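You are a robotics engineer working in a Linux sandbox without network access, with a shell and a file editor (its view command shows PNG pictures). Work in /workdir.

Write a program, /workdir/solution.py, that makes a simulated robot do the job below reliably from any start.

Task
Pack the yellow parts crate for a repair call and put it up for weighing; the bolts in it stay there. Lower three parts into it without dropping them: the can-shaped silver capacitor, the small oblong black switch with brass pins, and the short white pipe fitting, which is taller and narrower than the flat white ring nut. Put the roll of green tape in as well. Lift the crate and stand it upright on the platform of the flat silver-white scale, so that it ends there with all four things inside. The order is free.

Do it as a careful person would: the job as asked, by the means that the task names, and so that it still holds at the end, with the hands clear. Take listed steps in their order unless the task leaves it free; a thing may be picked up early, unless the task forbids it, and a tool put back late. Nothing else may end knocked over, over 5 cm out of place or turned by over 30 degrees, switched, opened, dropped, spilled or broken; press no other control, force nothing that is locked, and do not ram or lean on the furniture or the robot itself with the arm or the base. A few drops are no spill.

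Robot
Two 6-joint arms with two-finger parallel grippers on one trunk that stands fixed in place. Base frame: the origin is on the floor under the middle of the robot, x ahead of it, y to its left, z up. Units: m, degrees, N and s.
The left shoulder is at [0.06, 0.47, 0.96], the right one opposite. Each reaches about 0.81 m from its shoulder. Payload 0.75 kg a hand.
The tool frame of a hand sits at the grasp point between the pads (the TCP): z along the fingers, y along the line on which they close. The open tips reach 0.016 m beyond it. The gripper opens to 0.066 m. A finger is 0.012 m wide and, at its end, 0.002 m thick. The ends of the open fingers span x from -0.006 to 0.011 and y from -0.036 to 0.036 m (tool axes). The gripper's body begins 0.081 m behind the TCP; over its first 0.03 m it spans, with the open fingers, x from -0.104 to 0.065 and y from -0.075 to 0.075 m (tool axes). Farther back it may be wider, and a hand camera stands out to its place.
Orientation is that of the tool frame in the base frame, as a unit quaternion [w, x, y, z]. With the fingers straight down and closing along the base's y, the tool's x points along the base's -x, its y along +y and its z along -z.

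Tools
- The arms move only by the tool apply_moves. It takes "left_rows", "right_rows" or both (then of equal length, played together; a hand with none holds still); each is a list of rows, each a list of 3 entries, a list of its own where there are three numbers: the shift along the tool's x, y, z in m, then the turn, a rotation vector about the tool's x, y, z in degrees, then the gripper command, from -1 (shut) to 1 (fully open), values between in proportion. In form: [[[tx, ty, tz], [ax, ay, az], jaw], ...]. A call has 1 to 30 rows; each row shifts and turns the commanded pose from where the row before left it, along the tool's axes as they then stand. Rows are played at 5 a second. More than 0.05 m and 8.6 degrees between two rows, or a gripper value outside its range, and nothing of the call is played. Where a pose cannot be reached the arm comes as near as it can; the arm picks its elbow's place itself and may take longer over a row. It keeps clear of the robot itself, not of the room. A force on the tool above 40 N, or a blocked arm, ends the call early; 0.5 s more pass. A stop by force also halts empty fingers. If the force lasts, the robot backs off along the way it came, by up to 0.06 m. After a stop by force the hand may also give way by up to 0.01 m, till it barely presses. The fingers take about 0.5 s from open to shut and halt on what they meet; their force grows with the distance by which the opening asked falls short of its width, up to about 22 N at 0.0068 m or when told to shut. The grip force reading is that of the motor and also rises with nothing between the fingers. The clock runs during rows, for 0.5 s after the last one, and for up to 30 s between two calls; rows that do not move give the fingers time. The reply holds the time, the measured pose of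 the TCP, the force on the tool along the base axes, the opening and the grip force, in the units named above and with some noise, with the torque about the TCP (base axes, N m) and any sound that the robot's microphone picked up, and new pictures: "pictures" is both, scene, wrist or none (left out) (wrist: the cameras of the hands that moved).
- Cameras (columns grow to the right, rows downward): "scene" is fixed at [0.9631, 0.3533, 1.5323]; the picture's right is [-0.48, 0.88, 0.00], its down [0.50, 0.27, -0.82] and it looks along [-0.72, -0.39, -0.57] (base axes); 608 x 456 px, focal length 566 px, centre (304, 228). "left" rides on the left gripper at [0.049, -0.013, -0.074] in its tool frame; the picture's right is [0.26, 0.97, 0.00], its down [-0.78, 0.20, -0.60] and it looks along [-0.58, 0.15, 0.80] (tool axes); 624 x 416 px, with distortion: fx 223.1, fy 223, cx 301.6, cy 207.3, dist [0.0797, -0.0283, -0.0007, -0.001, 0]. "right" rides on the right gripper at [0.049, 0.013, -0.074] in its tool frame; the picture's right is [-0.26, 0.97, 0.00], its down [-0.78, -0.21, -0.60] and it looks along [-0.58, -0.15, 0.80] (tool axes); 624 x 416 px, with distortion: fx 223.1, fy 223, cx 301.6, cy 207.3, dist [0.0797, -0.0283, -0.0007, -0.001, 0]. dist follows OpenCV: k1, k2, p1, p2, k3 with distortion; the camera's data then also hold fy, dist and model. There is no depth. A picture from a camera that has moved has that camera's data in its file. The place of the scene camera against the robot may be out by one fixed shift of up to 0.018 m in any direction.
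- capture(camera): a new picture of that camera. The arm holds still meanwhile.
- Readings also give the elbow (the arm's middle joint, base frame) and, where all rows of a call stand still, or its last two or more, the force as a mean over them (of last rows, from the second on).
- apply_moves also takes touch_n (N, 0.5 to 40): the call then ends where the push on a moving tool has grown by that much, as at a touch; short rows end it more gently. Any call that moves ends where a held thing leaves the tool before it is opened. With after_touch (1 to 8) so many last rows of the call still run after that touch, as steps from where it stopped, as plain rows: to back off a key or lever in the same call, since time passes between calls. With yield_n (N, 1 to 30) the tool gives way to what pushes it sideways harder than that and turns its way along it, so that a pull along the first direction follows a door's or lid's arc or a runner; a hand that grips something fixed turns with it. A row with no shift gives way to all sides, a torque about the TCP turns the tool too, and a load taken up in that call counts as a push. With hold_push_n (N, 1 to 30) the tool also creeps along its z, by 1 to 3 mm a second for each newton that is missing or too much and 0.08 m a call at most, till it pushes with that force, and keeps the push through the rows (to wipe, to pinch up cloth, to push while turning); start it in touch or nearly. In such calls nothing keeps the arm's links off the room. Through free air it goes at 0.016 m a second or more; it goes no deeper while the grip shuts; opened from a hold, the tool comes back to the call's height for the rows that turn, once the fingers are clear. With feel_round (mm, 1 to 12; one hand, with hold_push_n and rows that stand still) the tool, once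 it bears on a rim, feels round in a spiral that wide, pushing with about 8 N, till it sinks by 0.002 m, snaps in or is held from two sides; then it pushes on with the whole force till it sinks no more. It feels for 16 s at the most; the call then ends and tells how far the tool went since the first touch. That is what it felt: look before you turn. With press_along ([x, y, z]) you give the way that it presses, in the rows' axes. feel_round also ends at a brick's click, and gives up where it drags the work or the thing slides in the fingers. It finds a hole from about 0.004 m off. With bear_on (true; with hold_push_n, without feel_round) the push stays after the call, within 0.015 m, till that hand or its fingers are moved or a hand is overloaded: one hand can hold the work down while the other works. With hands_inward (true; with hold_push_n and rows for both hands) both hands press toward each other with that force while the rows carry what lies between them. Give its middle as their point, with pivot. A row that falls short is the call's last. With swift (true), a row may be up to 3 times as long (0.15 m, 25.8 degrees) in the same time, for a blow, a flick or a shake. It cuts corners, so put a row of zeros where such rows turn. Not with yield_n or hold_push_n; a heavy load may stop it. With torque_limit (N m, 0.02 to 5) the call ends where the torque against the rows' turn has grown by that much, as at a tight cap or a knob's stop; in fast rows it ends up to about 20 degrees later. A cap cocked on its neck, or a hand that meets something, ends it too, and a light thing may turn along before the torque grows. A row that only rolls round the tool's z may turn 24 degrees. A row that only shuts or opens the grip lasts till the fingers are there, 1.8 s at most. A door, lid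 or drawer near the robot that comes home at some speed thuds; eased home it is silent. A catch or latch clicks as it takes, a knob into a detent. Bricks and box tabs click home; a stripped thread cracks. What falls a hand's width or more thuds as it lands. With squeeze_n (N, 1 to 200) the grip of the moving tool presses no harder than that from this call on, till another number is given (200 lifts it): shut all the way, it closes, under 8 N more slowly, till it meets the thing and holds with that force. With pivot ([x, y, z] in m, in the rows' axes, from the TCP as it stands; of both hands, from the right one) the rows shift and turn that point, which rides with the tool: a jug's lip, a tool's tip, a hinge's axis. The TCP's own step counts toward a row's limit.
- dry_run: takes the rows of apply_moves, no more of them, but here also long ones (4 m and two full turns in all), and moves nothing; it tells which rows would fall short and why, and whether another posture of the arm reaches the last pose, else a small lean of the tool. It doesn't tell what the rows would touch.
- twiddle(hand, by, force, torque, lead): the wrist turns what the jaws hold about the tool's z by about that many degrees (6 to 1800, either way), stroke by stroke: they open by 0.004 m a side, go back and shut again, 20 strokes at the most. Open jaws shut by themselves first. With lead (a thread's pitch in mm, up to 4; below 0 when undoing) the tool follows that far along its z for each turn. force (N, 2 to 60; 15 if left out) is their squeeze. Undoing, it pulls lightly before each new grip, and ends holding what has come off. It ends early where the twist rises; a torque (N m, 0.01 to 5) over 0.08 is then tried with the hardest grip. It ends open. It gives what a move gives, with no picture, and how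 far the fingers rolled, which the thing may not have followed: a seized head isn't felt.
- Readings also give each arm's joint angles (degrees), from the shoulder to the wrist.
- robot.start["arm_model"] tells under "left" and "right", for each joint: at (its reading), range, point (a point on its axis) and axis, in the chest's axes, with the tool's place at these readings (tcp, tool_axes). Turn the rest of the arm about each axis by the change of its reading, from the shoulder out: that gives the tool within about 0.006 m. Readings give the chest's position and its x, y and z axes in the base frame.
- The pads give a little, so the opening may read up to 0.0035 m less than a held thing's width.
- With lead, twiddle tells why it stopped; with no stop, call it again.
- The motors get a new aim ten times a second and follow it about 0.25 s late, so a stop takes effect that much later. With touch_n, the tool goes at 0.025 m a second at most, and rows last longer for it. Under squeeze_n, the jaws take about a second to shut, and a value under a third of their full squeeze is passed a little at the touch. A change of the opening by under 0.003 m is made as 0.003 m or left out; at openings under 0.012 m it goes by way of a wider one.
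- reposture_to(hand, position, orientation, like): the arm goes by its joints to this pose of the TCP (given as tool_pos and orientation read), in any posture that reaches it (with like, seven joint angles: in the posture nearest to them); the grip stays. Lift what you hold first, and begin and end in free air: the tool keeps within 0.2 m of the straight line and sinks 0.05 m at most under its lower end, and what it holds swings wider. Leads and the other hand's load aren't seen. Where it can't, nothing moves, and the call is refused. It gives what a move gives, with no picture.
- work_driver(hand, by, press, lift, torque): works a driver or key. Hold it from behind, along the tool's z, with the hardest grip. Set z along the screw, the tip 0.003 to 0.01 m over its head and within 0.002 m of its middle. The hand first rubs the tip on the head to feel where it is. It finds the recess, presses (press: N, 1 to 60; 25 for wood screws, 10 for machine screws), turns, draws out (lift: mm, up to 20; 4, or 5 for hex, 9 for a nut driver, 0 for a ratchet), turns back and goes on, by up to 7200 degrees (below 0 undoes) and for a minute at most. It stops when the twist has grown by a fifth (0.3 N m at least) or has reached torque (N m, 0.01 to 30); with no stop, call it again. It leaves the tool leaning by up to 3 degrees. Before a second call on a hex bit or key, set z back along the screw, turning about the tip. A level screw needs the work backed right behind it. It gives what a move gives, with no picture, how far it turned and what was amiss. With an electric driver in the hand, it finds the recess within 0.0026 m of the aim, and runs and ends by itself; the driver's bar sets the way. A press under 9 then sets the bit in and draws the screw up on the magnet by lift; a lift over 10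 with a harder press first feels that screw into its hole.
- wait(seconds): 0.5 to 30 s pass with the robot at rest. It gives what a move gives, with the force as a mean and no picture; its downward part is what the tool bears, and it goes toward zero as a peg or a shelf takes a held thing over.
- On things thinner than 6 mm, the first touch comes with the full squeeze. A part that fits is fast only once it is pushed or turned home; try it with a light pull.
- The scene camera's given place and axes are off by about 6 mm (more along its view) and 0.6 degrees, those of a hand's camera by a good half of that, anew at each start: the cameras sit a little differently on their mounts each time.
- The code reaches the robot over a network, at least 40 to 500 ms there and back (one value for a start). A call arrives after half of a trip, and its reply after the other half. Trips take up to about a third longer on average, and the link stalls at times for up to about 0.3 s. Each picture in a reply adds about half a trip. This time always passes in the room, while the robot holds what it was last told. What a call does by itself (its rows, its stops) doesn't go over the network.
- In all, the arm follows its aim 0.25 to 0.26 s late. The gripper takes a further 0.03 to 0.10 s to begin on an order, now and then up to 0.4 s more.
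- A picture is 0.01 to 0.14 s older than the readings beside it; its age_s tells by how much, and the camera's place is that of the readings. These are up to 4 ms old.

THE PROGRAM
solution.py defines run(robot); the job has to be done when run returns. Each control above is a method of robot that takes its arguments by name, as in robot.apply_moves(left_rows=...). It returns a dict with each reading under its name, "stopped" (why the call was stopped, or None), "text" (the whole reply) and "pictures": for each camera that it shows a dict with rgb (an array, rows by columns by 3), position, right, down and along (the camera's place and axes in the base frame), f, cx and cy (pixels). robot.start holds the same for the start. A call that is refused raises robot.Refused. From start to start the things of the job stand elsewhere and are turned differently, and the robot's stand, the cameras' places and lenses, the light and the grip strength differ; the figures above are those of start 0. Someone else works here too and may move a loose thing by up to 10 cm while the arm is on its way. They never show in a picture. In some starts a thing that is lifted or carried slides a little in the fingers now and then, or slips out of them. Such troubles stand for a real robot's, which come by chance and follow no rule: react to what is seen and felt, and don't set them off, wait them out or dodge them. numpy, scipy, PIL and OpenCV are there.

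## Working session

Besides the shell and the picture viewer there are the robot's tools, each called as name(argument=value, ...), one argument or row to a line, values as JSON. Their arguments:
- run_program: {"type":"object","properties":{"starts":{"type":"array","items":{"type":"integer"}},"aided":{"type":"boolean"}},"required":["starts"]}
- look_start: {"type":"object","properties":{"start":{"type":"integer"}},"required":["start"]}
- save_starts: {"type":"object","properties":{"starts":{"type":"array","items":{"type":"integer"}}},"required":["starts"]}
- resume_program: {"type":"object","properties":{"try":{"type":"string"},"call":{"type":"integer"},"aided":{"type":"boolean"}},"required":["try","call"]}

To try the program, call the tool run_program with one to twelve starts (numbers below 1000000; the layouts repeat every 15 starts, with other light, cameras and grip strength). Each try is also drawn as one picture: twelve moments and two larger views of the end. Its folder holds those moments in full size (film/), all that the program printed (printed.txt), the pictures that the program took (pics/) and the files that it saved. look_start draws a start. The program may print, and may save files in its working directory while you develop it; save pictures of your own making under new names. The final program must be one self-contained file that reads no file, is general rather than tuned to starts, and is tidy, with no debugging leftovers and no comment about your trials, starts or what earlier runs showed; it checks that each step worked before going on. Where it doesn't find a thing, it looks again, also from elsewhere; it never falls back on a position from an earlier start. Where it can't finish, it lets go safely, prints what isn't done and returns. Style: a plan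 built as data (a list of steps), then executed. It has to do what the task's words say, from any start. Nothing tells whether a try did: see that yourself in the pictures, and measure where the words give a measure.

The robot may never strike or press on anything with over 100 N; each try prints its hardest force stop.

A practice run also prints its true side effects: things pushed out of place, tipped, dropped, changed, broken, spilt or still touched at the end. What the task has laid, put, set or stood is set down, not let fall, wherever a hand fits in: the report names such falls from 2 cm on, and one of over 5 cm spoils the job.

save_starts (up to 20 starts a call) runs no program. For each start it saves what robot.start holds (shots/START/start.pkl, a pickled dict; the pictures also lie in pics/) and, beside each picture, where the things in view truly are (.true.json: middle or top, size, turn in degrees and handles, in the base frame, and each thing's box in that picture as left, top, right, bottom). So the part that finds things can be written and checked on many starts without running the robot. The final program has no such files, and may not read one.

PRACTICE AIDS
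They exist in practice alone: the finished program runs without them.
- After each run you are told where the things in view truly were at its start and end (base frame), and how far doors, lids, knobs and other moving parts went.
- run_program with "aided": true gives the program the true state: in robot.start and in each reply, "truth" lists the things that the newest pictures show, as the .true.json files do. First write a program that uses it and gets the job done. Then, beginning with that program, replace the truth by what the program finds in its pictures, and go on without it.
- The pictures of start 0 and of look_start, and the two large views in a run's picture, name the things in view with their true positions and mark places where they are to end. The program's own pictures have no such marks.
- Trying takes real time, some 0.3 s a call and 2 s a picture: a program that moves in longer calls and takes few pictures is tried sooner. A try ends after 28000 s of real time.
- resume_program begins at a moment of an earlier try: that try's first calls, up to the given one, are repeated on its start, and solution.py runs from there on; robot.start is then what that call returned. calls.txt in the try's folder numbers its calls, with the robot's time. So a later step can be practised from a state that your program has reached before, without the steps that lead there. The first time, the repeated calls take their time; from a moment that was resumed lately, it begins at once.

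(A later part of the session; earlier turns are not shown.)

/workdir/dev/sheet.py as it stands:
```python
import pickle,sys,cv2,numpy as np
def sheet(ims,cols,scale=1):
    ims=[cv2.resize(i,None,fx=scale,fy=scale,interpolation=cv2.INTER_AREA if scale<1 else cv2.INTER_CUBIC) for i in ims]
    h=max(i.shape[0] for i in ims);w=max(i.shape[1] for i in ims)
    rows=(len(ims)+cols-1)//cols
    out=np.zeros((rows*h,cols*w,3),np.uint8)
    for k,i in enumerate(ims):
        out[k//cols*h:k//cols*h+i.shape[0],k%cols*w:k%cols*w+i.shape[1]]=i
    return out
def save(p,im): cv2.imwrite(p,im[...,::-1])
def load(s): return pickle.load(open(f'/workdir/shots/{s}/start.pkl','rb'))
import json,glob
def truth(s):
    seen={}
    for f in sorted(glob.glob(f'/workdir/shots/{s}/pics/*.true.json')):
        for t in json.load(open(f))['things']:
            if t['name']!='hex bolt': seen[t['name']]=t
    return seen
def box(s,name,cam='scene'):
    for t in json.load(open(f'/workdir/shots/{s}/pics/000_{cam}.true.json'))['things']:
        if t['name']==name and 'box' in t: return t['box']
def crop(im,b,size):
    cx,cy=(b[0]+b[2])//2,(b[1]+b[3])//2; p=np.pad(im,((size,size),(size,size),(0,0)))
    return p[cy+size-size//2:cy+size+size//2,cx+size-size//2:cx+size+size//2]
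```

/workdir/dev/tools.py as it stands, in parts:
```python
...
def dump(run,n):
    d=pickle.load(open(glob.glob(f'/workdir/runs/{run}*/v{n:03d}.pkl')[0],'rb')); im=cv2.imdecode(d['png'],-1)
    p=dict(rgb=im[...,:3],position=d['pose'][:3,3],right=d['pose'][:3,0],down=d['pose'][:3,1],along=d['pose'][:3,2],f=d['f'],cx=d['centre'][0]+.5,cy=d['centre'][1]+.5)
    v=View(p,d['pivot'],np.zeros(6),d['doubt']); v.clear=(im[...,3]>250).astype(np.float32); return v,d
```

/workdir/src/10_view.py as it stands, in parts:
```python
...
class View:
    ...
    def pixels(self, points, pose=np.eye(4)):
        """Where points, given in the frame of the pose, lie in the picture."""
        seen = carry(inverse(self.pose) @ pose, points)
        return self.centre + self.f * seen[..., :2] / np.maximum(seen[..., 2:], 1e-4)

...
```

```bash
cd /workdir; cat dev/trace.py dev/tools.py dev/lg.sh dev/tr.py dev/ed.py dev/build.sh; ls runs; sh dev/lg.sh 012_start2 '/put the switch/,/put the fitting/'
```

```text
import builtins, pickle, zlib
_count = [0]
_log = open('log.txt', 'w')
def print(*a):
    builtins.print(*a, file=_log, flush=True)
    if str(a[0]).split()[0] in ('TROUBLE', 'Not', 'The', 'in'): builtins.print(*a)
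def trace(tag, match, expected, view, crate=None):
    _count[0] += 1
    K = [1e3, 1e3, 1e3, 1, 1, 1]
    if match is None:
        print(f'{_count[0]:3d} {tag} none'); P = None
    else:
        d = difference(match.pose, expected) * K if expected is not None else np.zeros(0)
        print(f'{_count[0]:3d} {tag} {match.support:.2f}/{match.visible:.2f}/{int(match.marked)}', match.pose[:3, 3].round(3), round(yaw_of(match.pose)),
              'd', d.round().astype(int), 'c', (match.correction * K).round(1), 'e', (view.error * K).round(1))
        P = frame(view.pivot) @ inverse(nudged(frame(view.pivot), match.correction)) @ match.pose
    im = (view.rgb * (0.6 + 0.4 * view.clear[..., None])).clip(0, 255).astype(np.uint8)
    if P is not None:
        for u in view.pixels(match.shape.seen_from(view.eye_in(P))[0], P).round().astype(int):
            if 0 <= u[0] < im.shape[1] and 0 <= u[1] < im.shape[0]: im[u[1], u[0]] = (255, 0, 0)
    cv2.putText(im, f'{_count[0]} {tag}', (4, 18), 0, 0.6, (0, 255, 255), 2)
    cv2.imwrite(f't{_count[0]:03d}.jpg', im[..., ::-1], [cv2.IMWRITE_JPEG_QUALITY, 90])
    pickle.dump(dict(tag=tag, png=cv2.imencode('.png', np.dstack([view.rgb.clip(0, 255), view.clear * 255]).astype(np.uint8))[1], pose=view.pose, pivot=view.pivot, f=view.f,
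                     centre=view.centre, doubt=view.doubt, expected=expected, found=None if match is None else match.pose,
                     crate=crate and crate.pose, things=crate and {n: (t.shape.size, t.shape.radius, t.pose) for n, t in crate.things.items()}), open(f'v{_count[0]:03d}.pkl', 'wb'))
np.set_printoptions(precision=4, suppress=True, linewidth=200)
from env import *
import time
TRUE={'tape':'insulating tape','fitting':'union tailpiece','capacitor':'run capacitor','switch':'pressure switch','crate':'parts bin','scale':'kitchen scale'}
def mkview(r,c,doubt=None,err=None):
    p=r['pictures'][c]; err=np.zeros(6) if err is None else err
    if c=='scene': return View(p,p['position'],err,doubt or [.0]*6)
    T=toolpose(r,c); v=View(p,T[:3,3],err,doubt or [.003]*3+[1]*3); v.cover(fingers(r[c+'_finger_gap']),nudged(T,err),5); return v
def cpose(t): return standing(*t['centre'][:2],t['yaw'])
def apparent(v,m): return frame(v.pivot)@inverse(nudged(frame(v.pivot),m.correction))@m.pose
def overlay(v,m,sc=3,size=None,text=''):
    P=apparent(v,m); im=cv2.resize((v.rgb*(0.7+0.3*v.clear[...,None])).clip(0,255).astype(np.uint8),None,fx=sc,fy=sc,interpolation=cv2.INTER_CUBIC)
    pts=m.shape.seen_from(v.eye_in(P))[0]; U=(v.pixels(pts,P)+.5)*sc-.5
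    for u in U: cv2.circle(im,tuple(u.clip(-1e4,1e4).round().astype(int)),1,(255,0,0),-1 if sc>2 else 0)
    if size:
        c=((U.min(0)+U.max(0))/2).clip(0,im.shape[1::-1]).astype(int); im=crop(im,[*c,*c],size).copy()
    cv2.putText(im,f'{text} {m.support:.2f} {m.visible:.2f} {int(m.marked)}',(2,14),0,0.5,(0,255,255),1)
    return im
def dump(run,n):
    d=pickle.load(open(glob.glob(f'/workdir/runs/{run}*/v{n:03d}.pkl')[0],'rb')); im=cv2.imdecode(d['png'],-1)
    p=dict(rgb=im[...,:3],position=d['pose'][:3,3],right=d['pose'][:3,0],down=d['pose'][:3,1],along=d['pose'][:3,2],f=d['f'],cx=d['centre'][0]+.5,cy=d['centre'][1]+.5)
    v=View(p,d['pivot'],np.zeros(6),d['doubt']); v.clear=(im[...,3]>250).astype(np.float32); return v,d
sed 's/ \+/ /g; s/\[ /[/g; s/c \[0\. 0\. 0\. 0\. 0\. 0\.\].*//; s/\. / /g; s/0\.\([0-9]\)/.\1/g; s/d \[0 0 0 0 0 0\] //' /workdir/runs/$1*/log.txt | cut -c1-${3:-115} | sed -n "$2p"
import sys,glob,os; sys.path.insert(0,'/workdir/dev')
from sheet import *
d=glob.glob(f'/workdir/runs/{sys.argv[1]}*')[0]
fs=[f for n in sys.argv[2].split(',') for k in (range(int(n.split('-')[0]),int(n.split('-')[-1])+1)) for f in glob.glob(f'{d}/**/t{k:03d}.jpg',recursive=True)]
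cols=int(sys.argv[3]) if len(sys.argv)>3 else 3
save('/workdir/dev/a.png',sheet([cv2.imread(f)[...,::-1] for f in fs],cols,float(sys.argv[4]) if len(sys.argv)>4 else 1))
H,S,V,A,P,J,R=('/workdir/src/'+n+'.py' for n in ('00_head','05_shapes','10_view','20_arm','30_plan','40_job','90_run'))
def sub(f,a,b,n=1):
    s=open(f).read(); assert s.count(a)>=1,(f,a); assert n==0 or s.count(a)==n,(f,a,s.count(a)); open(f,'w').write(s.replace(a,b))
def cut(f,a,b,new):
    s=open(f).read(); i=s.index(a); j=s.index(b,i) if b else len(s); open(f,'w').write(s[:i]+new+s[j:])
cd /workdir; cat src/*.py dev/trace.py > solution.py; python3 -c "import ast;ast.parse(open('solution.py').read())"
002_start0
003_start0
006_start7
006_start9
007_start0
008_start0
009_start0
010_start1
010_start2
010_start3
010_start5
011_start5
012_start12
012_start2
012_start5
012_start8
STEP put the switch into the crate
 12 switch .87/1.00/1 [.443 .254 .86 ] 38 d [1 -2 0 0 0 2] c [-0 .1 -2.6 .1 -.2 -0 ] e [-.9 .3 .6 -.3 -.2 -.3]
 13 capacitor none
grasp switch left 9.9
 14 aim .76/1.00/1 [.444 .252 .86 ] 38 d [1 -1 0 0 0 -1] c [0 -.1 2.1 -.1 .2 -0 ] e [-.9 .4 -1.9 -.3 -.4 -.3]
gap switch .0273 [1.2 .7 -1.1]
put 9.0 [18 14 17.]
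 15 watch .87/1.00/1 [.355 -.056 .86 ] -12 
 16 held .56/.76/1 [.363 -.045 1.033] 170 d [-2 0 2 -1 3 2] 
 17 crate .97/.30/1 [.355 -.056 .86 ] -12 c [1.8 -.4 .1 1.1 -1.1 -1.2] e [-.9 .3 .1 -.4 -.2 -.4]
put 9.2 [18 15 17.]
 18 watch .88/1.00/1 [.355 -.056 .86 ] -12 
 19 held .58/.76/1 [.363 -.054 1.033] 166 d [0 0 -1 0 0 0] 
 20 crate .99/.36/1 [.355 -.056 .86 ] -12 c [.2 .2 -.9 0 -.5 -.4] e [.9 -.1 .3 .7 -1.3 -1.5]
down [-.8 .3 -2.7]
 21 crate .87/.49/1 [.355 -.056 .86 ] -12 c [-1.1 -2 .6 -.5 -0 .6] e [1.1 .1 -.6 .7 -1.8 -2 ]
 22 inside .30/1.00/1 [.379 -.05 .871] 163 d [3 -7 -2 2 -5 -7] c [-.5 1.2 .6 .2 .2 0 ] e [-0 -1.9 0 .3 -1.8 -1.4]
 23 crate .97/.38/1 [.355 -.056 .86 ] -12 c [2.3 -.8 1.5 1 .6 0 ] e [-1.3 1.6 1.8 1.6 1.3 1.4]
 24 inside .25/1.00/1 [.38 -.04 .869] 170 d [3 3 -4 -5 0 0] c [-.5 -.5 1 0 .1 0 ] e [1 .7 3.3 2.6 1.9 1.4]
noted switch False [.04 .086 .04 ] [.017 -.007 .013]
STEP put the tape into the crate
 25 tape 1.00/1.00/1 [.369 -.243 .86 ] 2 d [-6 1 0 0 0 -1] c [.1 -0 -2.8 .3 .8 -0 ] e [1 .7 3.3 2.6 1.9 1.4]
 26 fitting none
grasp tape right 24.6
 27 aim .95/.84/1 [.371 -.244 .86 ] 0 d [1 -1 0 0 0 -1] c [-0 .1 -.7 -.4 -.1 -0 ] e [1.1 .7 .5 3 2.7 1.4]
gap tape .0133 [1.3 -1.1 -1.6]
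put 25.6 [30 -40 56.]
 28 watch .86/1.00/1 [.355 -.056 .86 ] -12 
 29 held .70/.58/1 [.374 -.097 1.036] -33 d [5 -1 -1 1 -10 -3] 
 30 crate .98/.28/1 [.355 -.056 .86 ] -12 c [1.7 .2 1.7 -.1 .1 .2] e [1.1 .8 -.2 2.5 2.6 1.4]
put 24.5 [30 -40 56.]
 31 watch .89/1.00/1 [.355 -.056 .86 ] -12 
 32 held .98/.60/1 [.367 -.095 1.034] -128 d [-2 4 1 10 -2 -2] 
 33 crate 1.00/.18/1 [.355 -.056 .86 ] -12 c [1.4 -.3 4.3 .2 -.1 -.6] e [2.8 1 1.5 2.5 2.7 1.6]
put 24.5 [30 -40 55.]
 34 watch .86/1.00/1 [.355 -.056 .86 ] -12 
 35 held .73/.59/1 [.374 -.098 1.035] -42 d [4 1 0 0 -13 -6] 
 36 crate .96/.26/1 [.355 -.056 .86 ] -12 c [-.7 .7 -4.4 -.1 .8 .2] e [4.2 .7 5.8 2.7 2.6 1.1]
put 25.1 [24 -42 55.]
 37 watch .86/1.00/1 [.355 -.056 .86 ] -12 
 38 held .92/.60/1 [.365 -.104 1.037] -44 d [-5 -1 1 0 12 -3] 
 39 crate .97/.25/1 [.355 -.056 .86 ] -12 c [.3 1.4 1.3 -.5 -.9 .3] e [3.5 1.4 1.4 2.5 3.4 1.2]
TROUBLE put the tape into the crate: things keep shifting
 40 watch .93/1.00/1 [.355 -.056 .86 ] -12 
put 24.7 [30 -40 56.]
 41 watch .87/1.00/1 [.355 -.056 .86 ] -12 
 42 held .78/.58/1 [.37 -.101 1.028] -47 d [6 1 0 0 -13 1] 
 43 crate .99/.27/1 [.355 -.056 .86 ] -12 c [-2.9 -.6 .4 .4 -.5 .1] e [3.8 2.7 2.6 2 2.5 1.5]
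put 24.0 [30 -41 55.]
 44 watch .89/1.00/1 [.355 -.056 .86 ] -12 
 45 held .96/.59/1 [.371 -.098 1.035] -135 d [-2 5 1 13 0 -2] 
 46 crate 1.00/.17/1 [.355 -.056 .86 ] -12 c [1.7 -.3 2.6 0 -.1 -.5] e [.9 2.1 3 2.5 2 1.6]
put 24.8 [30 -40 55.]
 47 watch .86/1.00/1 [.355 -.056 .86 ] -12 
 48 held .69/.61/1 [.375 -.096 1.036] -45 d [4 1 -1 0 -14 3] 
 49 crate .97/.25/1 [.355 -.056 .86 ] -12 c [1.1 -1 -4.7 .1 .9 .3] e [2.6 1.8 5.6 2.5 1.9 1.1]
put 23.4 [30 -40 54.]
 50 watch .89/1.00/1 [.355 -.056 .86 ] -12 
 51 held .93/.59/1 [.367 -.098 1.035] -132 d [-1 4 2 14 2 -2] 
 52 crate 1.00/.17/1 [.355 -.056 .86 ] -12 c [.4 -.1 4.3 -.1 .1 -.2] e [3.6 .8 .9 2.6 2.8 1.4]
TROUBLE put the tape into the crate: things keep shifting
 53 watch .93/1.00/1 [.355 -.056 .86 ] -12 
put 24.8 [30 -40 55.]
 54 watch .87/1.00/1 [.355 -.056 .86 ] -12 
 55 held .73/.57/1 [.374 -.101 1.026] -53 d [4 2 0 -2 -12 -4] 
 56 crate .91/.24/1 [.355 -.056 .86 ] -12 c [-2.2 1.4 -2.1 .1 .2 .1] e [4 .7 5.2 2.5 2.9 1.2]
put 24.4 [30 -40 55.]
 57 watch .89/1.00/1 [.355 -.056 .86 ] -12 
 58 held .96/.59/1 [.367 -.095 1.037] -138 d [-2 3 1 11 -3 2] 
 59 crate 1.00/.17/1 [.355 -.056 .86 ] -12 c [2.5 -.5 2 -0 -.3 -.2] e [1.8 2.1 3.1 2.6 3.1 1.2]
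put 25.0 [30 -40 56.]
 60 watch .86/1.00/1 [.355 -.056 .86 ] -12 
 61 held .82/.59/1 [.369 -.099 1.037] -40 d [-1 0 0 -1 0 4] 
 62 crate 1.00/.23/1 [.355 -.056 .86 ] -12 c [-.8 -.2 -3.3 -0 .6 .3] e [4.3 1.6 5.1 2.6 2.9 1.1]
down [-.1 -3.4 -.5]
 63 crate .96/.30/1 [.355 -.056 .86 ] -12 c [-1.4 -2.2 -.5 .5 -1.3 -.2] e [3.5 1.5 1.8 2.5 3.5 1.3]
 64 inside .86/1.00/1 [.379 -.104 .878] -40 d [4 -4 -35 6 6 1] c [-.7 .6 8.7 0 -0 -0 ] e [2.1 -.7 1.3 3 2.3 1.1]
noted tape True [.031 .031 .019] [.033 -.042 .018]
STEP put the capacitor into the crate
 65 capacitor .72/1.00/1 [.377 .165 .86 ] 32 d [1 -4 0 0 0 4] c [.2 0 -6.8 -.5 1.6 -0 ] e [-0 -1.9 0 .3 -1.8 -1.4]
grasp capacitor left 73.9
 66 aim none
TROUBLE put the capacitor into the crate: the capacitor is not where it was
 67 watch .93/1.00/1 [.355 -.056 .86 ] -12 
 68 capacitor .67/1.00/1 [.376 .163 .86 ] 32 d [-2 -2 0 0 0 0] c [.1 .1 -.6 -.9 .7 -0 ] e [.1 -1.9 -6.7 -.2 -.2 -1.
grasp capacitor left 73.9
 69 aim .53/.92/1 [.376 .165 .86 ] 18 d [1 2 0 0 0 -14] c [-.5 -.1 6.1 3.1 .1 -0 ] e [.2 -1.8 -7.3 -1.1 .5 -1.4]
gap capacitor .0377 [.5 -.4 -.6]
put 73.7 [0 57 53.]
 70 watch .89/1.00/1 [.355 -.056 .86 ] -12 
 71 held .58/.95/1 [.371 -.003 1.03 ] -65 d [1 -5 -1 7 -3 0] 
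 72 crate .96/.20/1 [.355 -.056 .86 ] -12 c [4.4 -.3 1.6 -1.8 -1.6 .6] e [-.3 -1.8 -1.3 2 .6 -1.4]
put 74.5 [1 53 54.]
 73 watch .90/1.00/1 [.355 -.056 .86 ] -12 
 74 held .67/.91/1 [.364 -.014 1.034] 50 d [0 -4 1 -4 -1 1] 
 75 crate 1.00/.07/1 [.355 -.056 .86 ] -12 c [-2.7 3.4 -2 1.6 .7 -.6] e [4.2 -2.1 .4 .2 -1 -.8]
put 73.8 [-0 57 53.]
 76 watch .89/1.00/1 [.355 -.056 .86 ] -12 
 77 held .64/.92/1 [.368 .001 1.038] 47 d [0 0 5 0 -1 0] 
 78 crate 1.00/.04/1 [.355 -.056 .86 ] -12 c [.1 -.4 -.1 .1 -.1 -.2] e [1.5 1.3 -1.7 1.8 -.4 -1.4]
TROUBLE put the capacitor into the crate: the crate is not where it was
 79 watch .93/1.00/1 [.355 -.056 .86 ] -12 
put 74.4 [4 48 53.]
 80 watch .89/1.00/1 [.355 -.056 .86 ] -12 
 81 held .56/.89/1 [.364 -.012 1.02 ] 34 d [1 1 -5 0 0 0] 
 82 crate 1.00/.15/1 [.355 -.056 .86 ] -12 c [-.2 -1.4 -.4 .4 -.3 -.3] e [1.5 1.3 -1.7 1.8 -.4 -1.4]
put 73.7 [30 46 53.]
 83 watch .89/1.00/1 [.355 -.056 .86 ] -12 
 84 held .53/.88/1 [.4 -.013 1.034] -44 d [2 0 0 1 0 1] 
 85 crate .97/.11/1 [.355 -.056 .86 ] -12 c [3.4 -4.4 0 -1.2 -.8 .6] e [1.3 -.1 -2.1 2.2 -.7 -1.7]
down [-2.9 -1.4 2 ]
 86 crate .92/.49/1 [.355 -.056 .86 ] -12 c [-3.4 2.6 2.4 -.7 .4 -.2] e [4.7 -4.5 -2 1 -1.5 -1.1]
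 87 inside .18/1.00/0 [.396 -.02 .916] -47 d [0 -3 3 -4 -4 -2] c [.1 .4 -.7 .2 0 0 ] e [1.3 -1.9 .4 .4 -1.1 -1.3]
 88 crate .78/.35/1 [.355 -.056 .86 ] -12 c [-.9 1.9 3.3 -.4 -.6 .1] e [2.1 -.7 1.3 3 2.3 1.1]
 89 inside .19/.91/0 [.395 -.025 .919] -40 d [-1 -8 6 -3 -2 5] c [.1 1.3 -1.5 .2 0 -.1] e [1.2 1.2 4.5 2.6 1.7 1.2]
noted capacitor False [.065 .029 .04 ] [-.019 .07 .013]
STEP put the fitting into the crate
```

```bash
cd /workdir; python3 dev/tr.py 012_start2 19-24,29,32,64 3 1
```

```text
(no output)
```

View /workdir/dev/a.png

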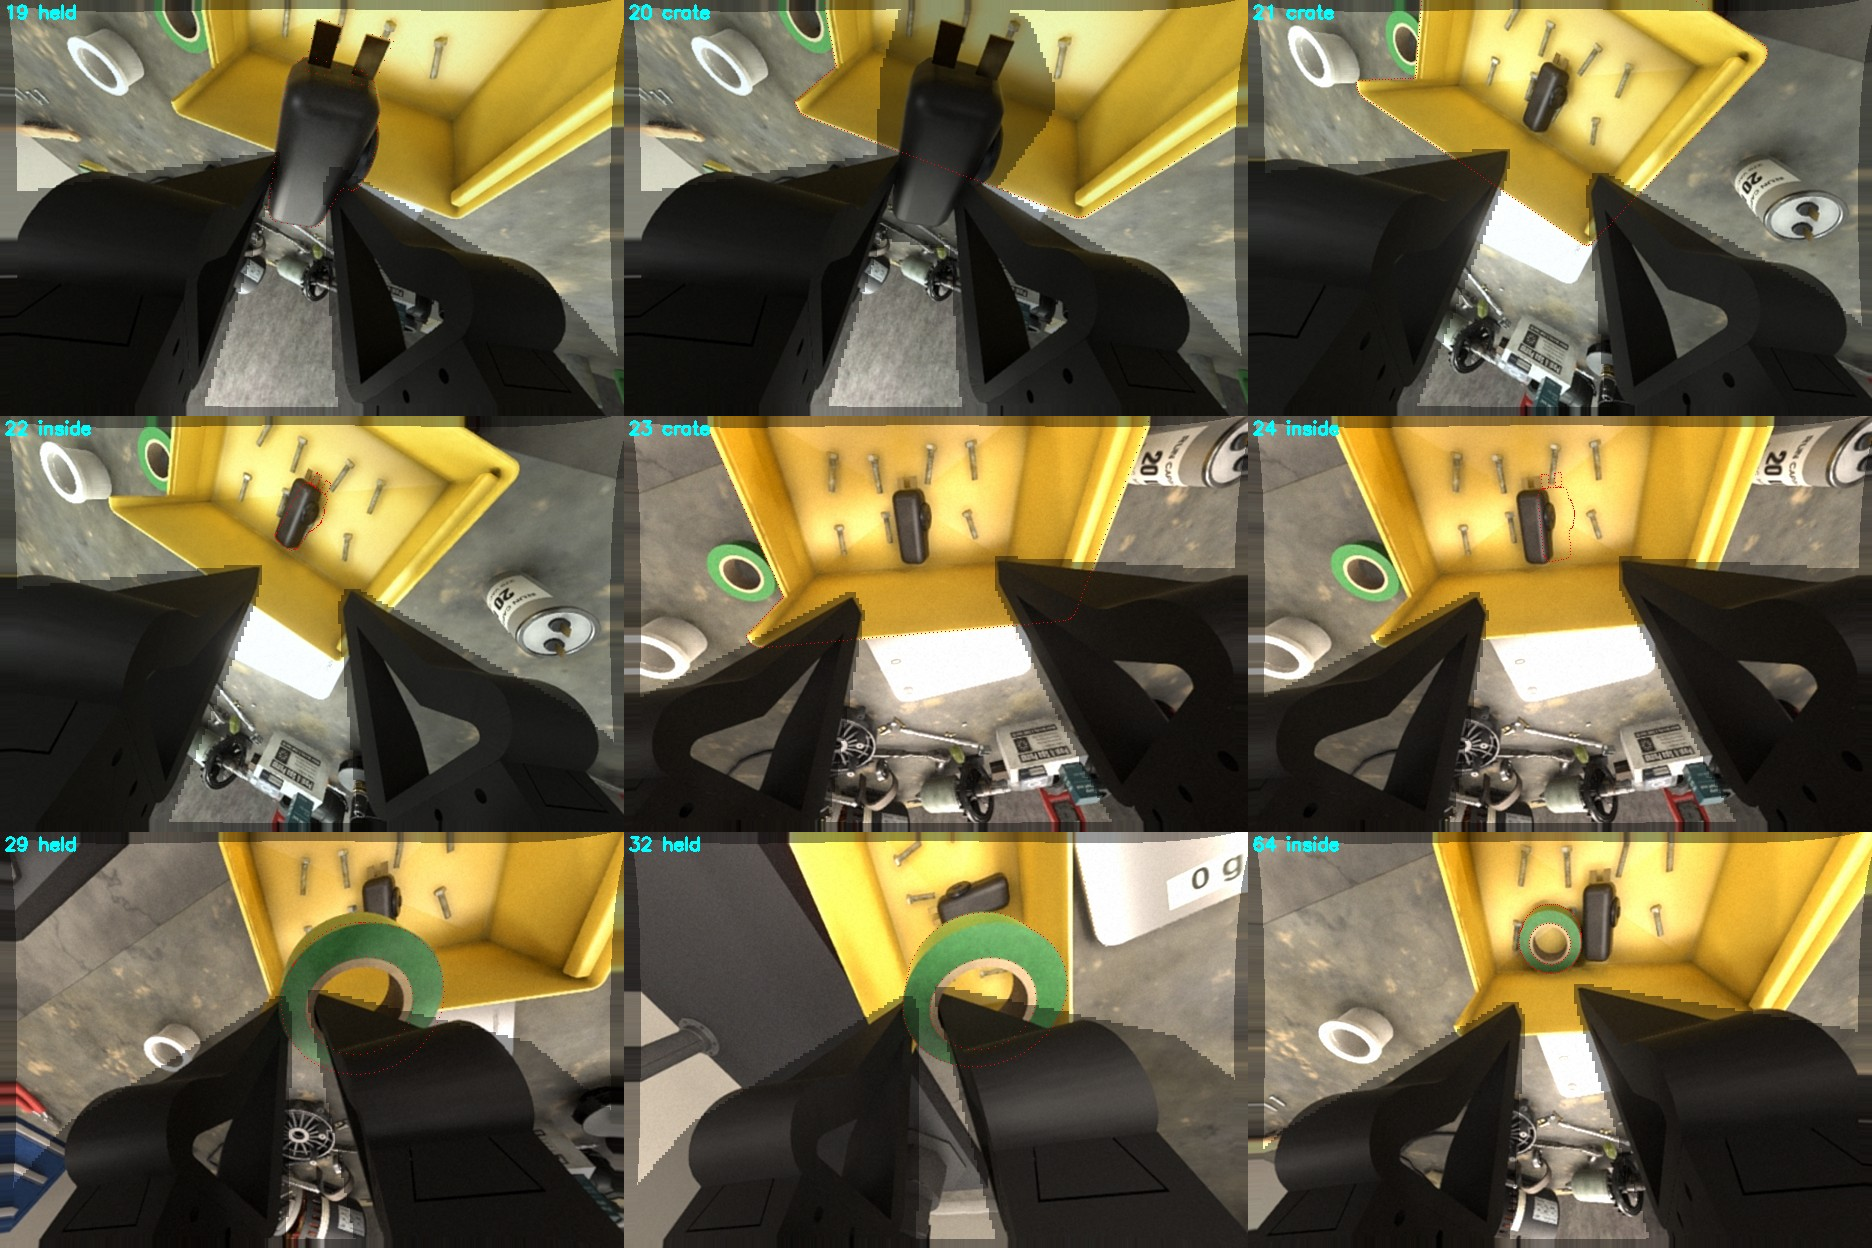

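```bash
cd /workdir; grep -n "inside\|noted" runs/012*/log.txt runs/011*/log.txt | sed 's/ \+/ /g' | cut -c1-120; cat dev/env.py dev/sheet.py
```

```text
runs/012_start12/log.txt:40: 26 inside 0.70/1.00/1 [ 0.385 -0.021 0.861] -174 d [ 2 0 -12 -10 1 -2] c [-0.3 0.1 3.1 0. 0
runs/012_start12/log.txt:41:noted switch True [0.043 0.018 0.026] [-0.018 -0.023 0.001]
runs/012_start12/log.txt:53: 33 inside 0.88/1.00/1 [ 0.401 -0.085 0.872] -45 d [ 0 2 -1 -1 10 0] c [ 0. -0.4 0.2 -0.1 -0
runs/012_start12/log.txt:54:noted tape True [0.031 0.031 0.019] [-0.031 0.044 0.012]
runs/012_start12/log.txt:66: 40 inside 0.32/1.00/0 [0.34 0.021 0.871] 162 d [-6 0 3 -3 10 -4] c [ 1. -0. -0.9 0. -0.4 0.
runs/012_start12/log.txt:68: 42 inside 0.21/1.00/0 [0.348 0.03 0.869] 161 d [ 2 9 1 6 0 -5] c [-0.3 -1.4 -0.3 -0.4 0.1 0
runs/012_start12/log.txt:69:noted capacitor False [0.099 0.046 0.04 ] [ 0.018 -0.016 0.013]
runs/012_start12/log.txt:87: 53 inside 0.25/0.96/0 [ 0.33 -0.106 0.926] 96 d [ -9 -8 13 -16 1 2] c [ 1.4 1.3 -3.2 0.5 -0
runs/012_start12/log.txt:89: 55 inside 0.27/1.00/1 [ 0.334 -0.085 0.922] 94 d [-5 13 9 18 0 0] c [ 0.8 -2.1 -2.2 -0.5 -0
runs/012_start12/log.txt:90:noted fitting False [0.006 0.033 0.04 ] [0.029 0.098 0.013]
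runs/012_start2/log.txt:31: 22 inside 0.30/1.00/1 [ 0.379 -0.05 0.871] 163 d [ 3 -7 -2 2 -5 -7] c [-0.5 1.2 0.6 0.2 0.2 
runs/012_start2/log.txt:33: 24 inside 0.25/1.00/1 [ 0.38 -0.04 0.869] 170 d [ 3 3 -4 -5 0 0] c [-0.5 -0.5 1. 0. 0.1 0. ]
runs/012_start2/log.txt:34:noted switch False [0.04 0.086 0.04 ] [ 0.017 -0.007 0.013]
runs/012_start2/log.txt:91: 64 inside 0.86/1.00/1 [ 0.379 -0.104 0.878] -40 d [ 4 -4 -35 6 6 1] c [-0.7 0.6 8.7 0. -0. -
runs/012_start2/log.txt:92:noted tape True [0.031 0.031 0.019] [ 0.033 -0.042 0.018]
runs/012_start2/log.txt:127: 87 inside 0.18/1.00/0 [ 0.396 -0.02 0.916] -47 d [ 0 -3 3 -4 -4 -2] c [ 0.1 0.4 -0.7 0.2 0.
runs/012_start2/log.txt:129: 89 inside 0.19/0.91/0 [ 0.395 -0.025 0.919] -40 d [-1 -8 6 -3 -2 5] c [ 0.1 1.3 -1.5 0.2 0.
runs/012_start2/log.txt:130:noted capacitor False [0.065 0.029 0.04 ] [-0.019 0.07 0.013]
runs/012_start2/log.txt:146: 99 inside 0.20/0.99/0 [ 0.343 -0.126 0.902] 1 d [ 1 -6 -9 -14 -1 5] c [-0.1 0.9 2.3 0.4 0. 
runs/012_start2/log.txt:148:101 inside 0.14/1.00/0 [ 0.342 -0.12 0.913] -5 d [0 0 2 3 1 0] c [ 0.1 0. -0.4 -0. -0. 0. ] 
runs/012_start2/log.txt:149:noted fitting False [0.022 0.065 0.04 ] [-0.04 -0.055 0.013]
runs/012_start5/log.txt:33: 23 inside 0.74/1.00/1 [ 0.388 -0.137 0.868] -2 d [ 2 -11 -5 -3 -2 -5] c [-0.4 1.8 1.3 0.3 0.
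runs/012_start5/log.txt:34:noted switch True [0.043 0.018 0.026] [ 0.019 -0.037 0.008]
runs/012_start5/log.txt:47: 31 inside 0.89/1.00/1 [ 0.403 -0.06 0.869] 6 d [ 4 -2 -2 1 7 2] c [-0.6 0.3 0.6 0. 0. -0. ] 
runs/012_start5/log.txt:48:noted tape True [0.031 0.031 0.019] [0.034 0.04 0.009]
runs/012_start5/log.txt:60: 38 inside 0.66/1.00/1 [ 0.348 -0.052 0.876] 103 d [ 2 4 3 6 4 -7] c [-0.4 -0.7 -0.7 -0.2 0. 
runs/012_start5/log.txt:61:noted capacitor True [0.02 0.02 0.099] [-0.022 0.047 0.016]
runs/012_start5/log.txt:73: 45 inside 0.42/1.00/1 [ 0.344 -0.143 0.88 ] -10 d [-14 0 7 7 15 0] c [ 2.3 -0. -1.8 -0.1 -0.
runs/012_start5/log.txt:75: 47 inside 0.28/1.00/1 [ 0.358 -0.15 0.876] -9 d [ 0 -6 3 -17 -5 1] c [-0. 1. -0.7 0.5 0.1 -0
runs/012_start5/log.txt:76:noted fitting False [0.044 0.108 0.04 ] [-0.017 -0.002 0.013]
runs/012_start8/log.txt:117: 79 inside none
runs/012_start8/log.txt:119: 81 inside none
runs/012_start8/log.txt:120:noted capacitor False [0.104 0.049 0.04 ] [ 0.013 -0.008 0.013]
runs/012_start8/log.txt:138: 93 inside 0.22/0.93/1 [ 0.328 -0.087 0.916] -17 d [-5 0 5 -6 5 0] c [ 0.8 0.1 -1.3 0.1 -0.2
runs/012_start8/log.txt:140: 95 inside 0.15/0.97/0 [ 0.331 -0.085 0.914] -18 d [-2 1 3 7 -9 0] c [ 0.2 -0.2 -0.8 -0.1 0.
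runs/012_start8/log.txt:145: 99 inside none
runs/012_start8/log.txt:147:101 inside none
runs/012_start8/log.txt:150:104 inside none
runs/012_start8/log.txt:152:106 inside none
runs/012_start8/log.txt:154:108 inside none
runs/012_start8/log.txt:156:110 inside none
runs/012_start8/log.txt:175:128 inside none
runs/012_start8/log.txt:177:130 inside none
runs/012_start8/log.txt:180:133 inside none
runs/012_start8/log.txt:182:135 inside none
runs/012_start8/log.txt:184:137 inside none
runs/012_start8/log.txt:186:139 inside none
runs/012_start8/log.txt:207:159 inside none
runs/012_start8/log.txt:209:161 inside none
runs/012_start8/log.txt:212:164 inside none
runs/012_start8/log.txt:214:166 inside none
runs/012_start8/log.txt:216:168 inside none
runs/012_start8/log.txt:218:170 inside none
runs/012_start8/log.txt:260:203 inside 0.18/1.00/1 [ 0.384 -0.009 0.911] -40 d [ 1 -9 -2 -4 6 4] c [-0.1 1.4 0.5 0.2 -0.
runs/012_start8/log.txt:262:205 inside 0.20/1.00/1 [0.384 0.005 0.913] -56 d [ 1 6 0 -2 1 -12] c [-0.2 -0.9 -0.1 -0.1 0.
runs/012_start8/log.txt:267:209 inside none
runs/012_start8/log.txt:269:211 inside none
runs/012_start8/log.txt:272:214 inside none
runs/012_start8/log.txt:274:216 inside none
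runs/012_start8/log.txt:276:218 inside none
runs/012_start8/log.txt:278:220 inside none
runs/012_start8/log.txt:309:250 inside none
runs/012_start8/log.txt:311:252 inside none
runs/012_start8/log.txt:314:255 inside none
runs/012_start8/log.txt:316:257 inside none
runs/012_start8/log.txt:318:259 inside none
runs/012_start8/log.txt:320:261 inside none
runs/012_start8/log.txt:362:297 inside 0.23/0.97/0 [ 0.376 -0.059 0.928] 59 d [ -7 -2 15 -11 17 3] c [ 1.1 0.3 -3.7 0.1 
runs/012_start8/log.txt:364:299 inside 0.05/0.99/0 [ 0.38 -0.056 0.921] 55 d [-3 1 8 -1 7 0] c [ 0.5 -0.2 -2. 0.1 -0.2 0
runs/012_start8/log.txt:370:304 inside none
runs/012_start8/log.txt:372:306 inside none
runs/012_start8/log.txt:392:325 inside none
runs/012_start8/log.txt:394:327 inside none
runs/012_start8/log.txt:414:346 inside none
runs/012_start8/log.txt:416:348 inside none
runs/012_start8/log.txt:418:350 inside none
runs/012_start8/log.txt:420:352 inside none
runs/012_start8/log.txt:440:370 inside none
runs/012_start8/log.txt:442:372 inside none
runs/012_start8/log.txt:445:375 inside none
runs/012_start8/log.txt:447:377 inside none
runs/012_start8/log.txt:449:379 inside none
runs/012_start8/log.txt:451:381 inside none
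runs/012_start8/log.txt:470:399 inside none
runs/012_start8/log.txt:472:401 inside none
runs/012_start8/log.txt:475:404 inside none
runs/012_start8/log.txt:477:406 inside none
runs/012_start8/log.txt:479:408 inside none
runs/012_start8/log.txt:481:410 inside none
runs/012_start8/log.txt:500:428 inside none
runs/012_start8/log.txt:502:430 inside none
runs/012_start8/log.txt:505:433 inside none
runs/012_start8/log.txt:507:435 inside none
runs/012_start8/log.txt:509:437 inside none
runs/012_start8/log.txt:511:439 inside none
runs/012_start8/log.txt:530:457 inside none
runs/012_start8/log.txt:532:459 inside none
runs/012_start8/log.txt:535:462 inside none
runs/012_start8/log.txt:537:464 inside none
runs/012_start8/log.txt:539:466 inside none
runs/012_start8/log.txt:541:468 inside none
import sys; sys.path.insert(0,'/workdir/dev')
from sheet import *
for _f in sorted(glob.glob('/workdir/src/*.py')): exec(compile(open(_f).read(),_f,'exec'))
np.set_printoptions(precision=4,suppress=True,linewidth=200)
def toolpose(st,c): return frame(st[c+'_tool_pos'],Rotation.from_quat(np.roll(st[c+'_orientation'],-1)).as_matrix())
def trace(*a): pass
import pickle,sys,cv2,numpy as np
def sheet(ims,cols,scale=1):
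    ims=[cv2.resize(i,None,fx=scale,fy=scale,interpolation=cv2.INTER_AREA if scale<1 else cv2.INTER_CUBIC) for i in ims]
    h=max(i.shape[0] for i in ims);w=max(i.shape[1] for i in ims)
    rows=(len(ims)+cols-1)//cols
    out=np.zeros((rows*h,cols*w,3),np.uint8)
    for k,i in enumerate(ims):
        out[k//cols*h:k//cols*h+i.shape[0],k%cols*w:k%cols*w+i.shape[1]]=i
    return out
def save(p,im): cv2.imwrite(p,im[...,::-1])
def load(s): return pickle.load(open(f'/workdir/shots/{s}/start.pkl','rb'))
import json,glob
def truth(s):
    seen={}
    for f in sorted(glob.glob(f'/workdir/shots/{s}/pics/*.true.json')):
        for t in json.load(open(f))['things']:
            if t['name']!='hex bolt': seen[t['name']]=t
    return seen
def box(s,name,cam='scene'):
    for t in json.load(open(f'/workdir/shots/{s}/pics/000_{cam}.true.json'))['things']:
        if t['name']==name and 'box' in t: return t['box']
def crop(im,b,size):
    cx,cy=(b[0]+b[2])//2,(b[1]+b[3])//2; p=np.pad(im,((size,size),(size,size),(0,0)))
    return p[cy+size-size//2:cy+size+size//2,cx+size-size//2:cx+size+size//2]grep: runs/011*/log.txt: No such file or directory
```

```bash
cd /workdir/dev; cat > t16.py <<'E'
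from tools import *
L=[('012_start12',(40,42,53,55)),('012_start2',(87,89,99,101)),('012_start5',(38,45,47)),('012_start8',(79,93,203,297,466))]
ims=[]
for r,ns in L:
    for n in ns:
        v,d=dump(r,n)
        c=v.pixels(np.array([[0,0,0.03]]),d['crate'])[0].astype(int)
        im=crop(v.rgb.astype(np.uint8),[*c,*c],240).copy()
        im=cv2.resize(im,None,fx=2,fy=2,interpolation=cv2.INTER_CUBIC)
        cv2.putText(im,f'{r[4:]} {n}',(4,18),0,0.6,(0,0,255),2); ims.append(im)
save('a.png',sheet(ims,4))
E
OPENBLAS_NUM_THREADS=1 python3 t16.py
```

```text
(no output)
```

View /workdir/dev/a.png

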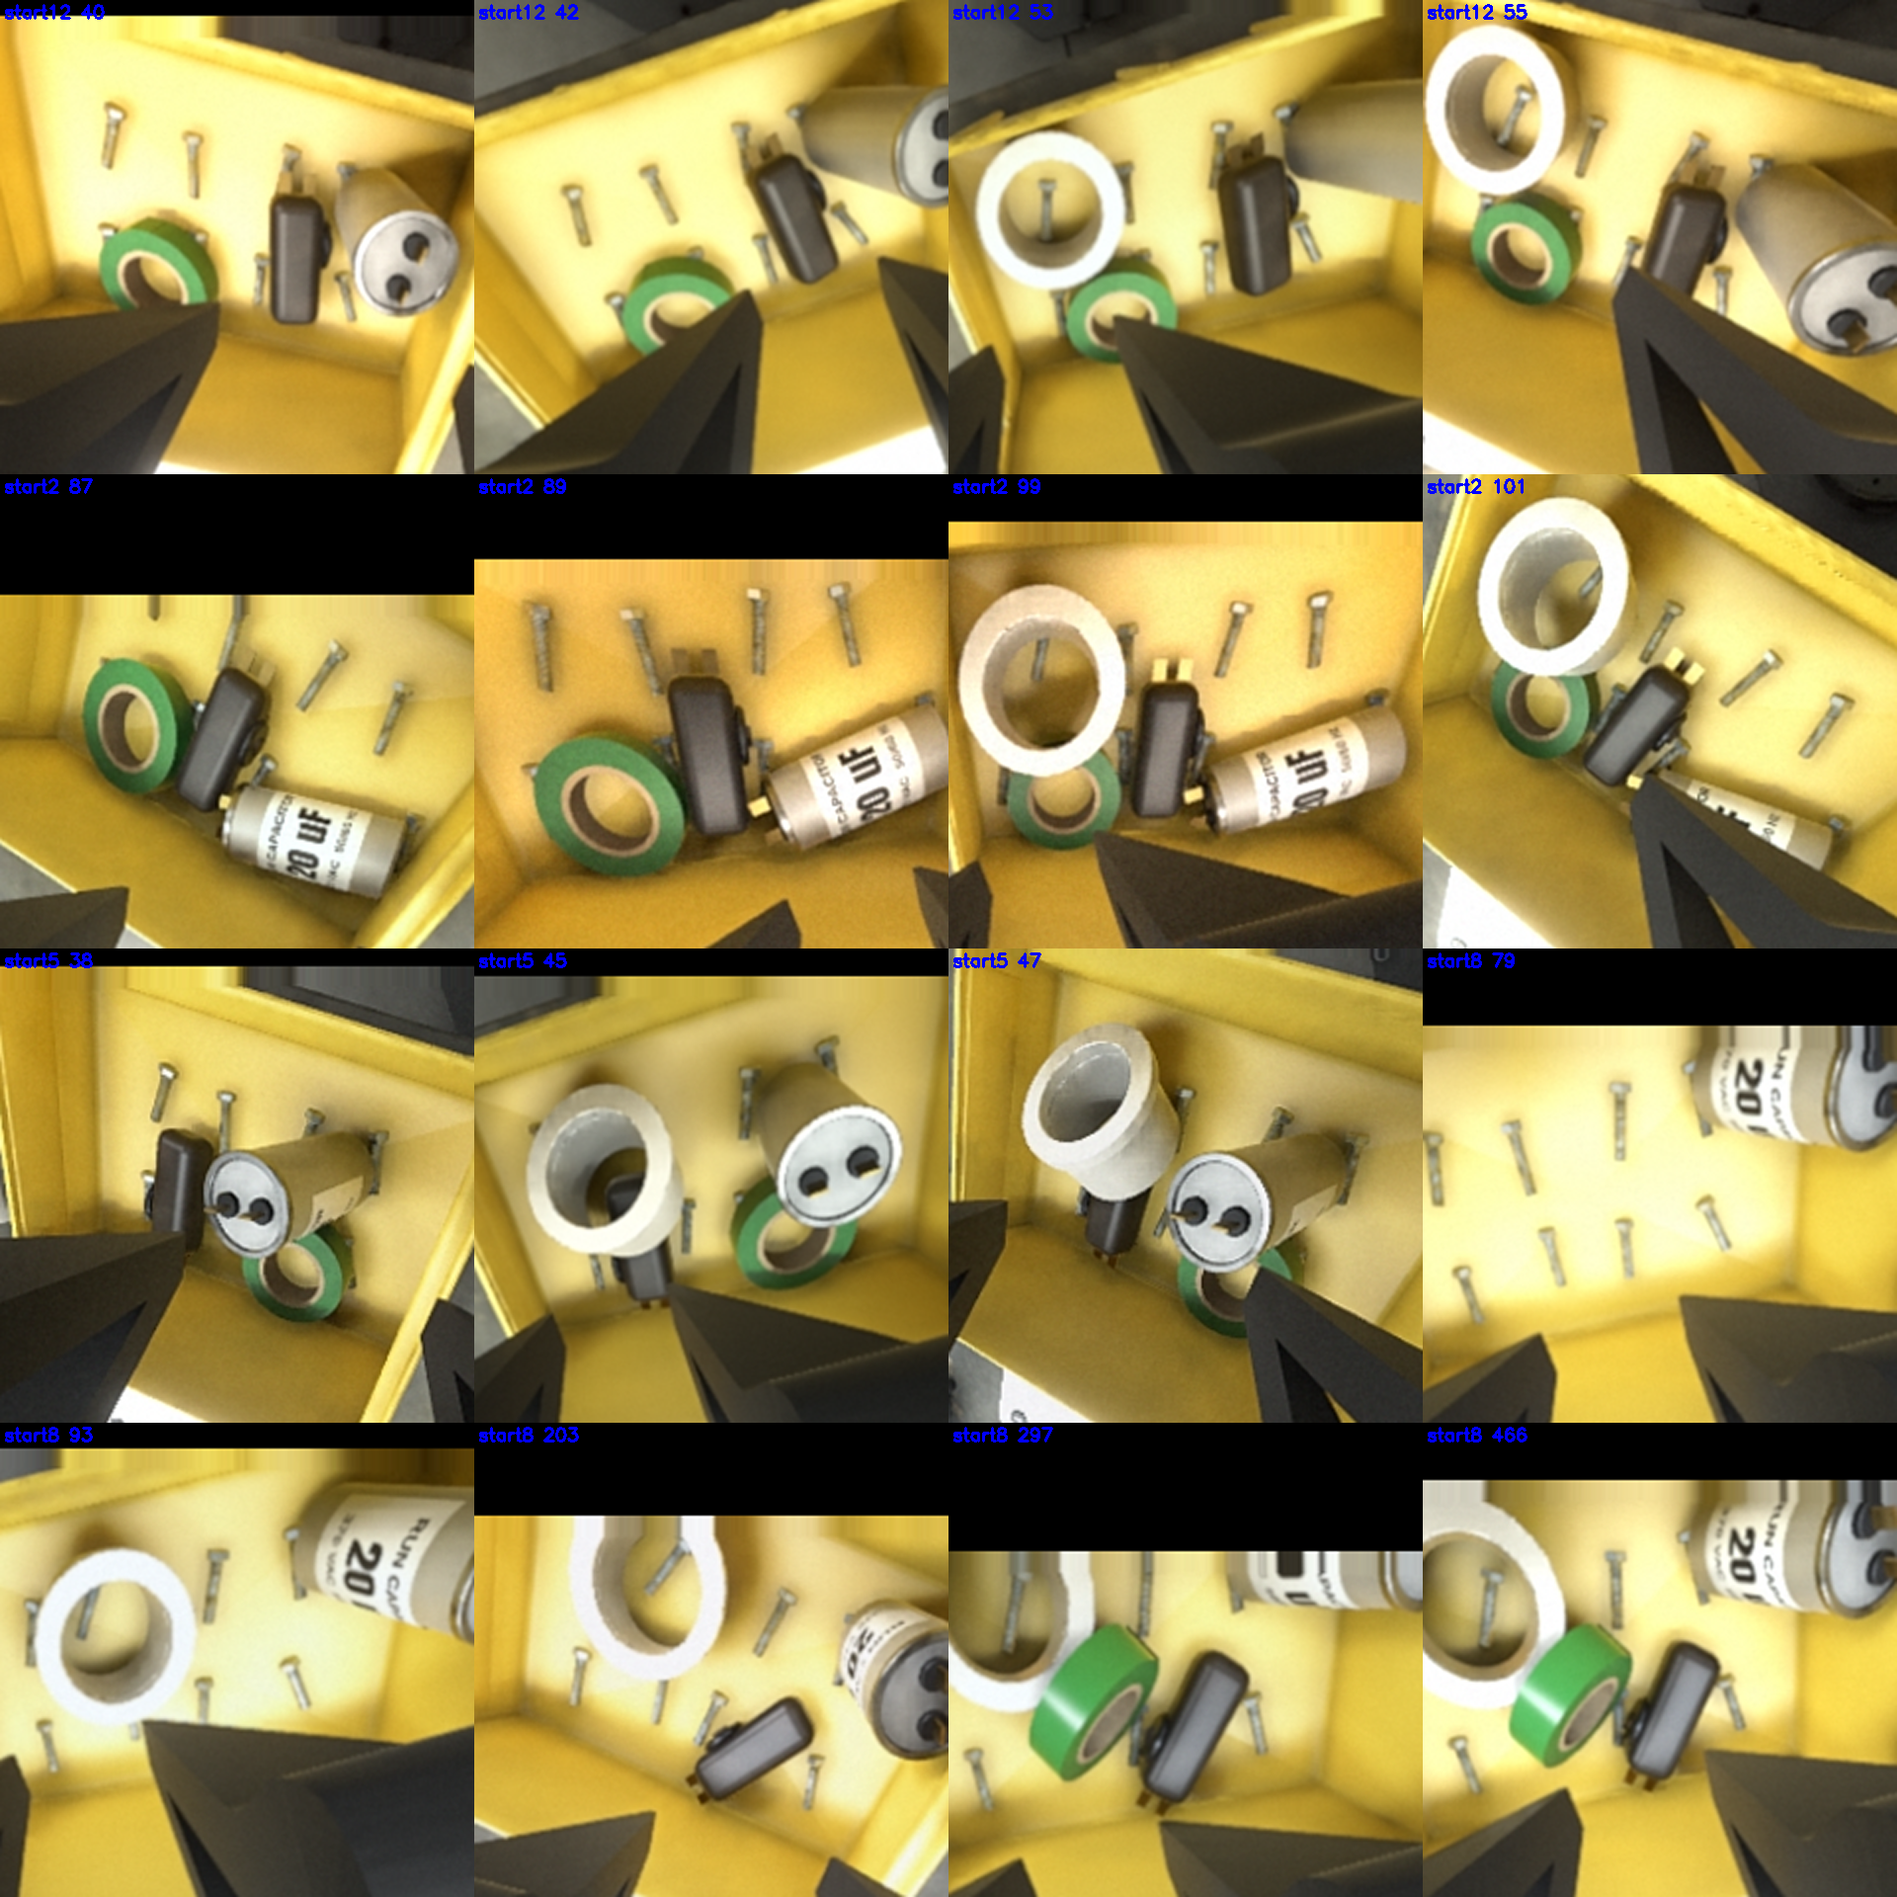

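```bash
cd /workdir; for s in 8 12 2 5; do sh dev/lg.sh 012_start$s '3,9' 150; done; python3 - <<'E'
import sys,glob; sys.path.insert(0,'/workdir/dev')
from sheet import *
fs=[f'/workdir/runs/012_start{s}/t{k:03d}.jpg' for s in (8,12) for k in (3,4,5)]
save('/workdir/dev/a.png',sheet([cv2.imread(f)[...,::-1] for f in fs],3,1))
E
```

```text
STEP find the crate
 3 large .89/1.00/1 [.358 -.054 .86 ] -1 d [] c [.9 1 4.4 -0 .3 0 ] e [0 0 0 0 0 0.]
 4 first .60/.71/1 [.366 -.041 .86 ] -179 d [7 13 0 0 0 -179] c [-.5 -.8 -2.5 3.5 -.9 -.3] e [0 0 0 0 0 0.]
 5 first .86/.58/1 [.368 -.032 .86 ] -179 d [2 9 0 0 0 0] c [-1.5 -6.1 -4.2 -1.5 -3.6 -.6] e [0 0 0 0 0 0.]
 6 tie .82/1.00/1 [.368 -.032 .86 ] -179 c [3.6 14.9 6.6 .2 .4 .9] e [0 0 0 0 0 0.]
STEP look over the bench
 7 tape .95/1.00/1 [.363 -.335 .86 ] -1 d [] 
STEP find the crate
 3 large 1.00/1.00/1 [.349 -.035 .86 ] 0 d [] c [-.3 .3 4.7 -.1 0 -0 ] e [0 0 0 0 0 0.]
 4 first .88/.80/1 [.368 -.048 .86 ] 3 d [20 -13 0 0 0 3] c [-1.2 .8 0 1.9 -2 -.3] e [0 0 0 0 0 0.]
 5 first .76/.72/1 [.369 -.044 .86 ] -177 d [0 4 0 0 0 -180] c [-.2 -2.6 2.5 1 1.5 -.7] e [0 0 0 0 0 0.]
 6 tie .81/1.00/1 [.369 -.044 .86 ] -177 c [21.8 .2 -1.3 .4 -.3 1.2] e [0 0 0 0 0 0.]
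STEP look over the bench
 7 tape 1.00/1.00/1 [.342 -.259 .86 ] 5 d [] 
STEP find the crate
 3 large .93/1.00/1 [.339 -.049 .86 ] -12 d [] c [-1.7 1.6 -3.9 -.1 -.1 -0 ] e [0 0 0 0 0 0.]
 4 first .88/.77/1 [.353 -.054 .86 ] -10 d [14 -5 0 0 0 2] c [-.9 .3 .6 -.3 -.2 -.3] e [0 0 0 0 0 0.]
 5 first .64/.81/1 [.355 -.056 .86 ] -11 d [2 -2 0 0 0 -1] c [-1.3 1.6 1.8 1.6 1.3 1.4] e [0 0 0 0 0 0.]
 6 tie .92/1.00/1 [.355 -.056 .86 ] -11 c [12.5 -1.4 -1 .1 -.4 .5] e [0 0 0 0 0 0.]
STEP look over the bench
 7 tape .99/1.00/1 [.375 -.244 .86 ] 2 d [] 
STEP find the crate
 3 large .96/1.00/1 [.369 -.082 .86 ] 0 d [] c [-1.9 .2 -6.7 -.3 -.4 -0 ] e [0 0 0 0 0 0.]
 4 first .99/.46/1 [.367 -.097 .86 ] 0 d [-2 -15 0 0 0 0] c [.1 .9 -4 3.6 -2 .2] e [0 0 0 0 0 0.]
 5 first .69/.68/1 [.369 -.099 .86 ] 0 d [2 -2 0 0 0 0] c [-1.4 1.2 -.6 .2 -2 -.1] e [0 0 0 0 0 0.]
 6 tie .96/1.00/1 [.369 -.099 .86 ] 0 c [-3.9 -13.2 -9.4 -.5 -.3 .2] e [0 0 0 0 0 0.]
STEP look over the bench
 7 tape .96/1.00/1 [.31 -.395 .86 ] 3 d [] 
```

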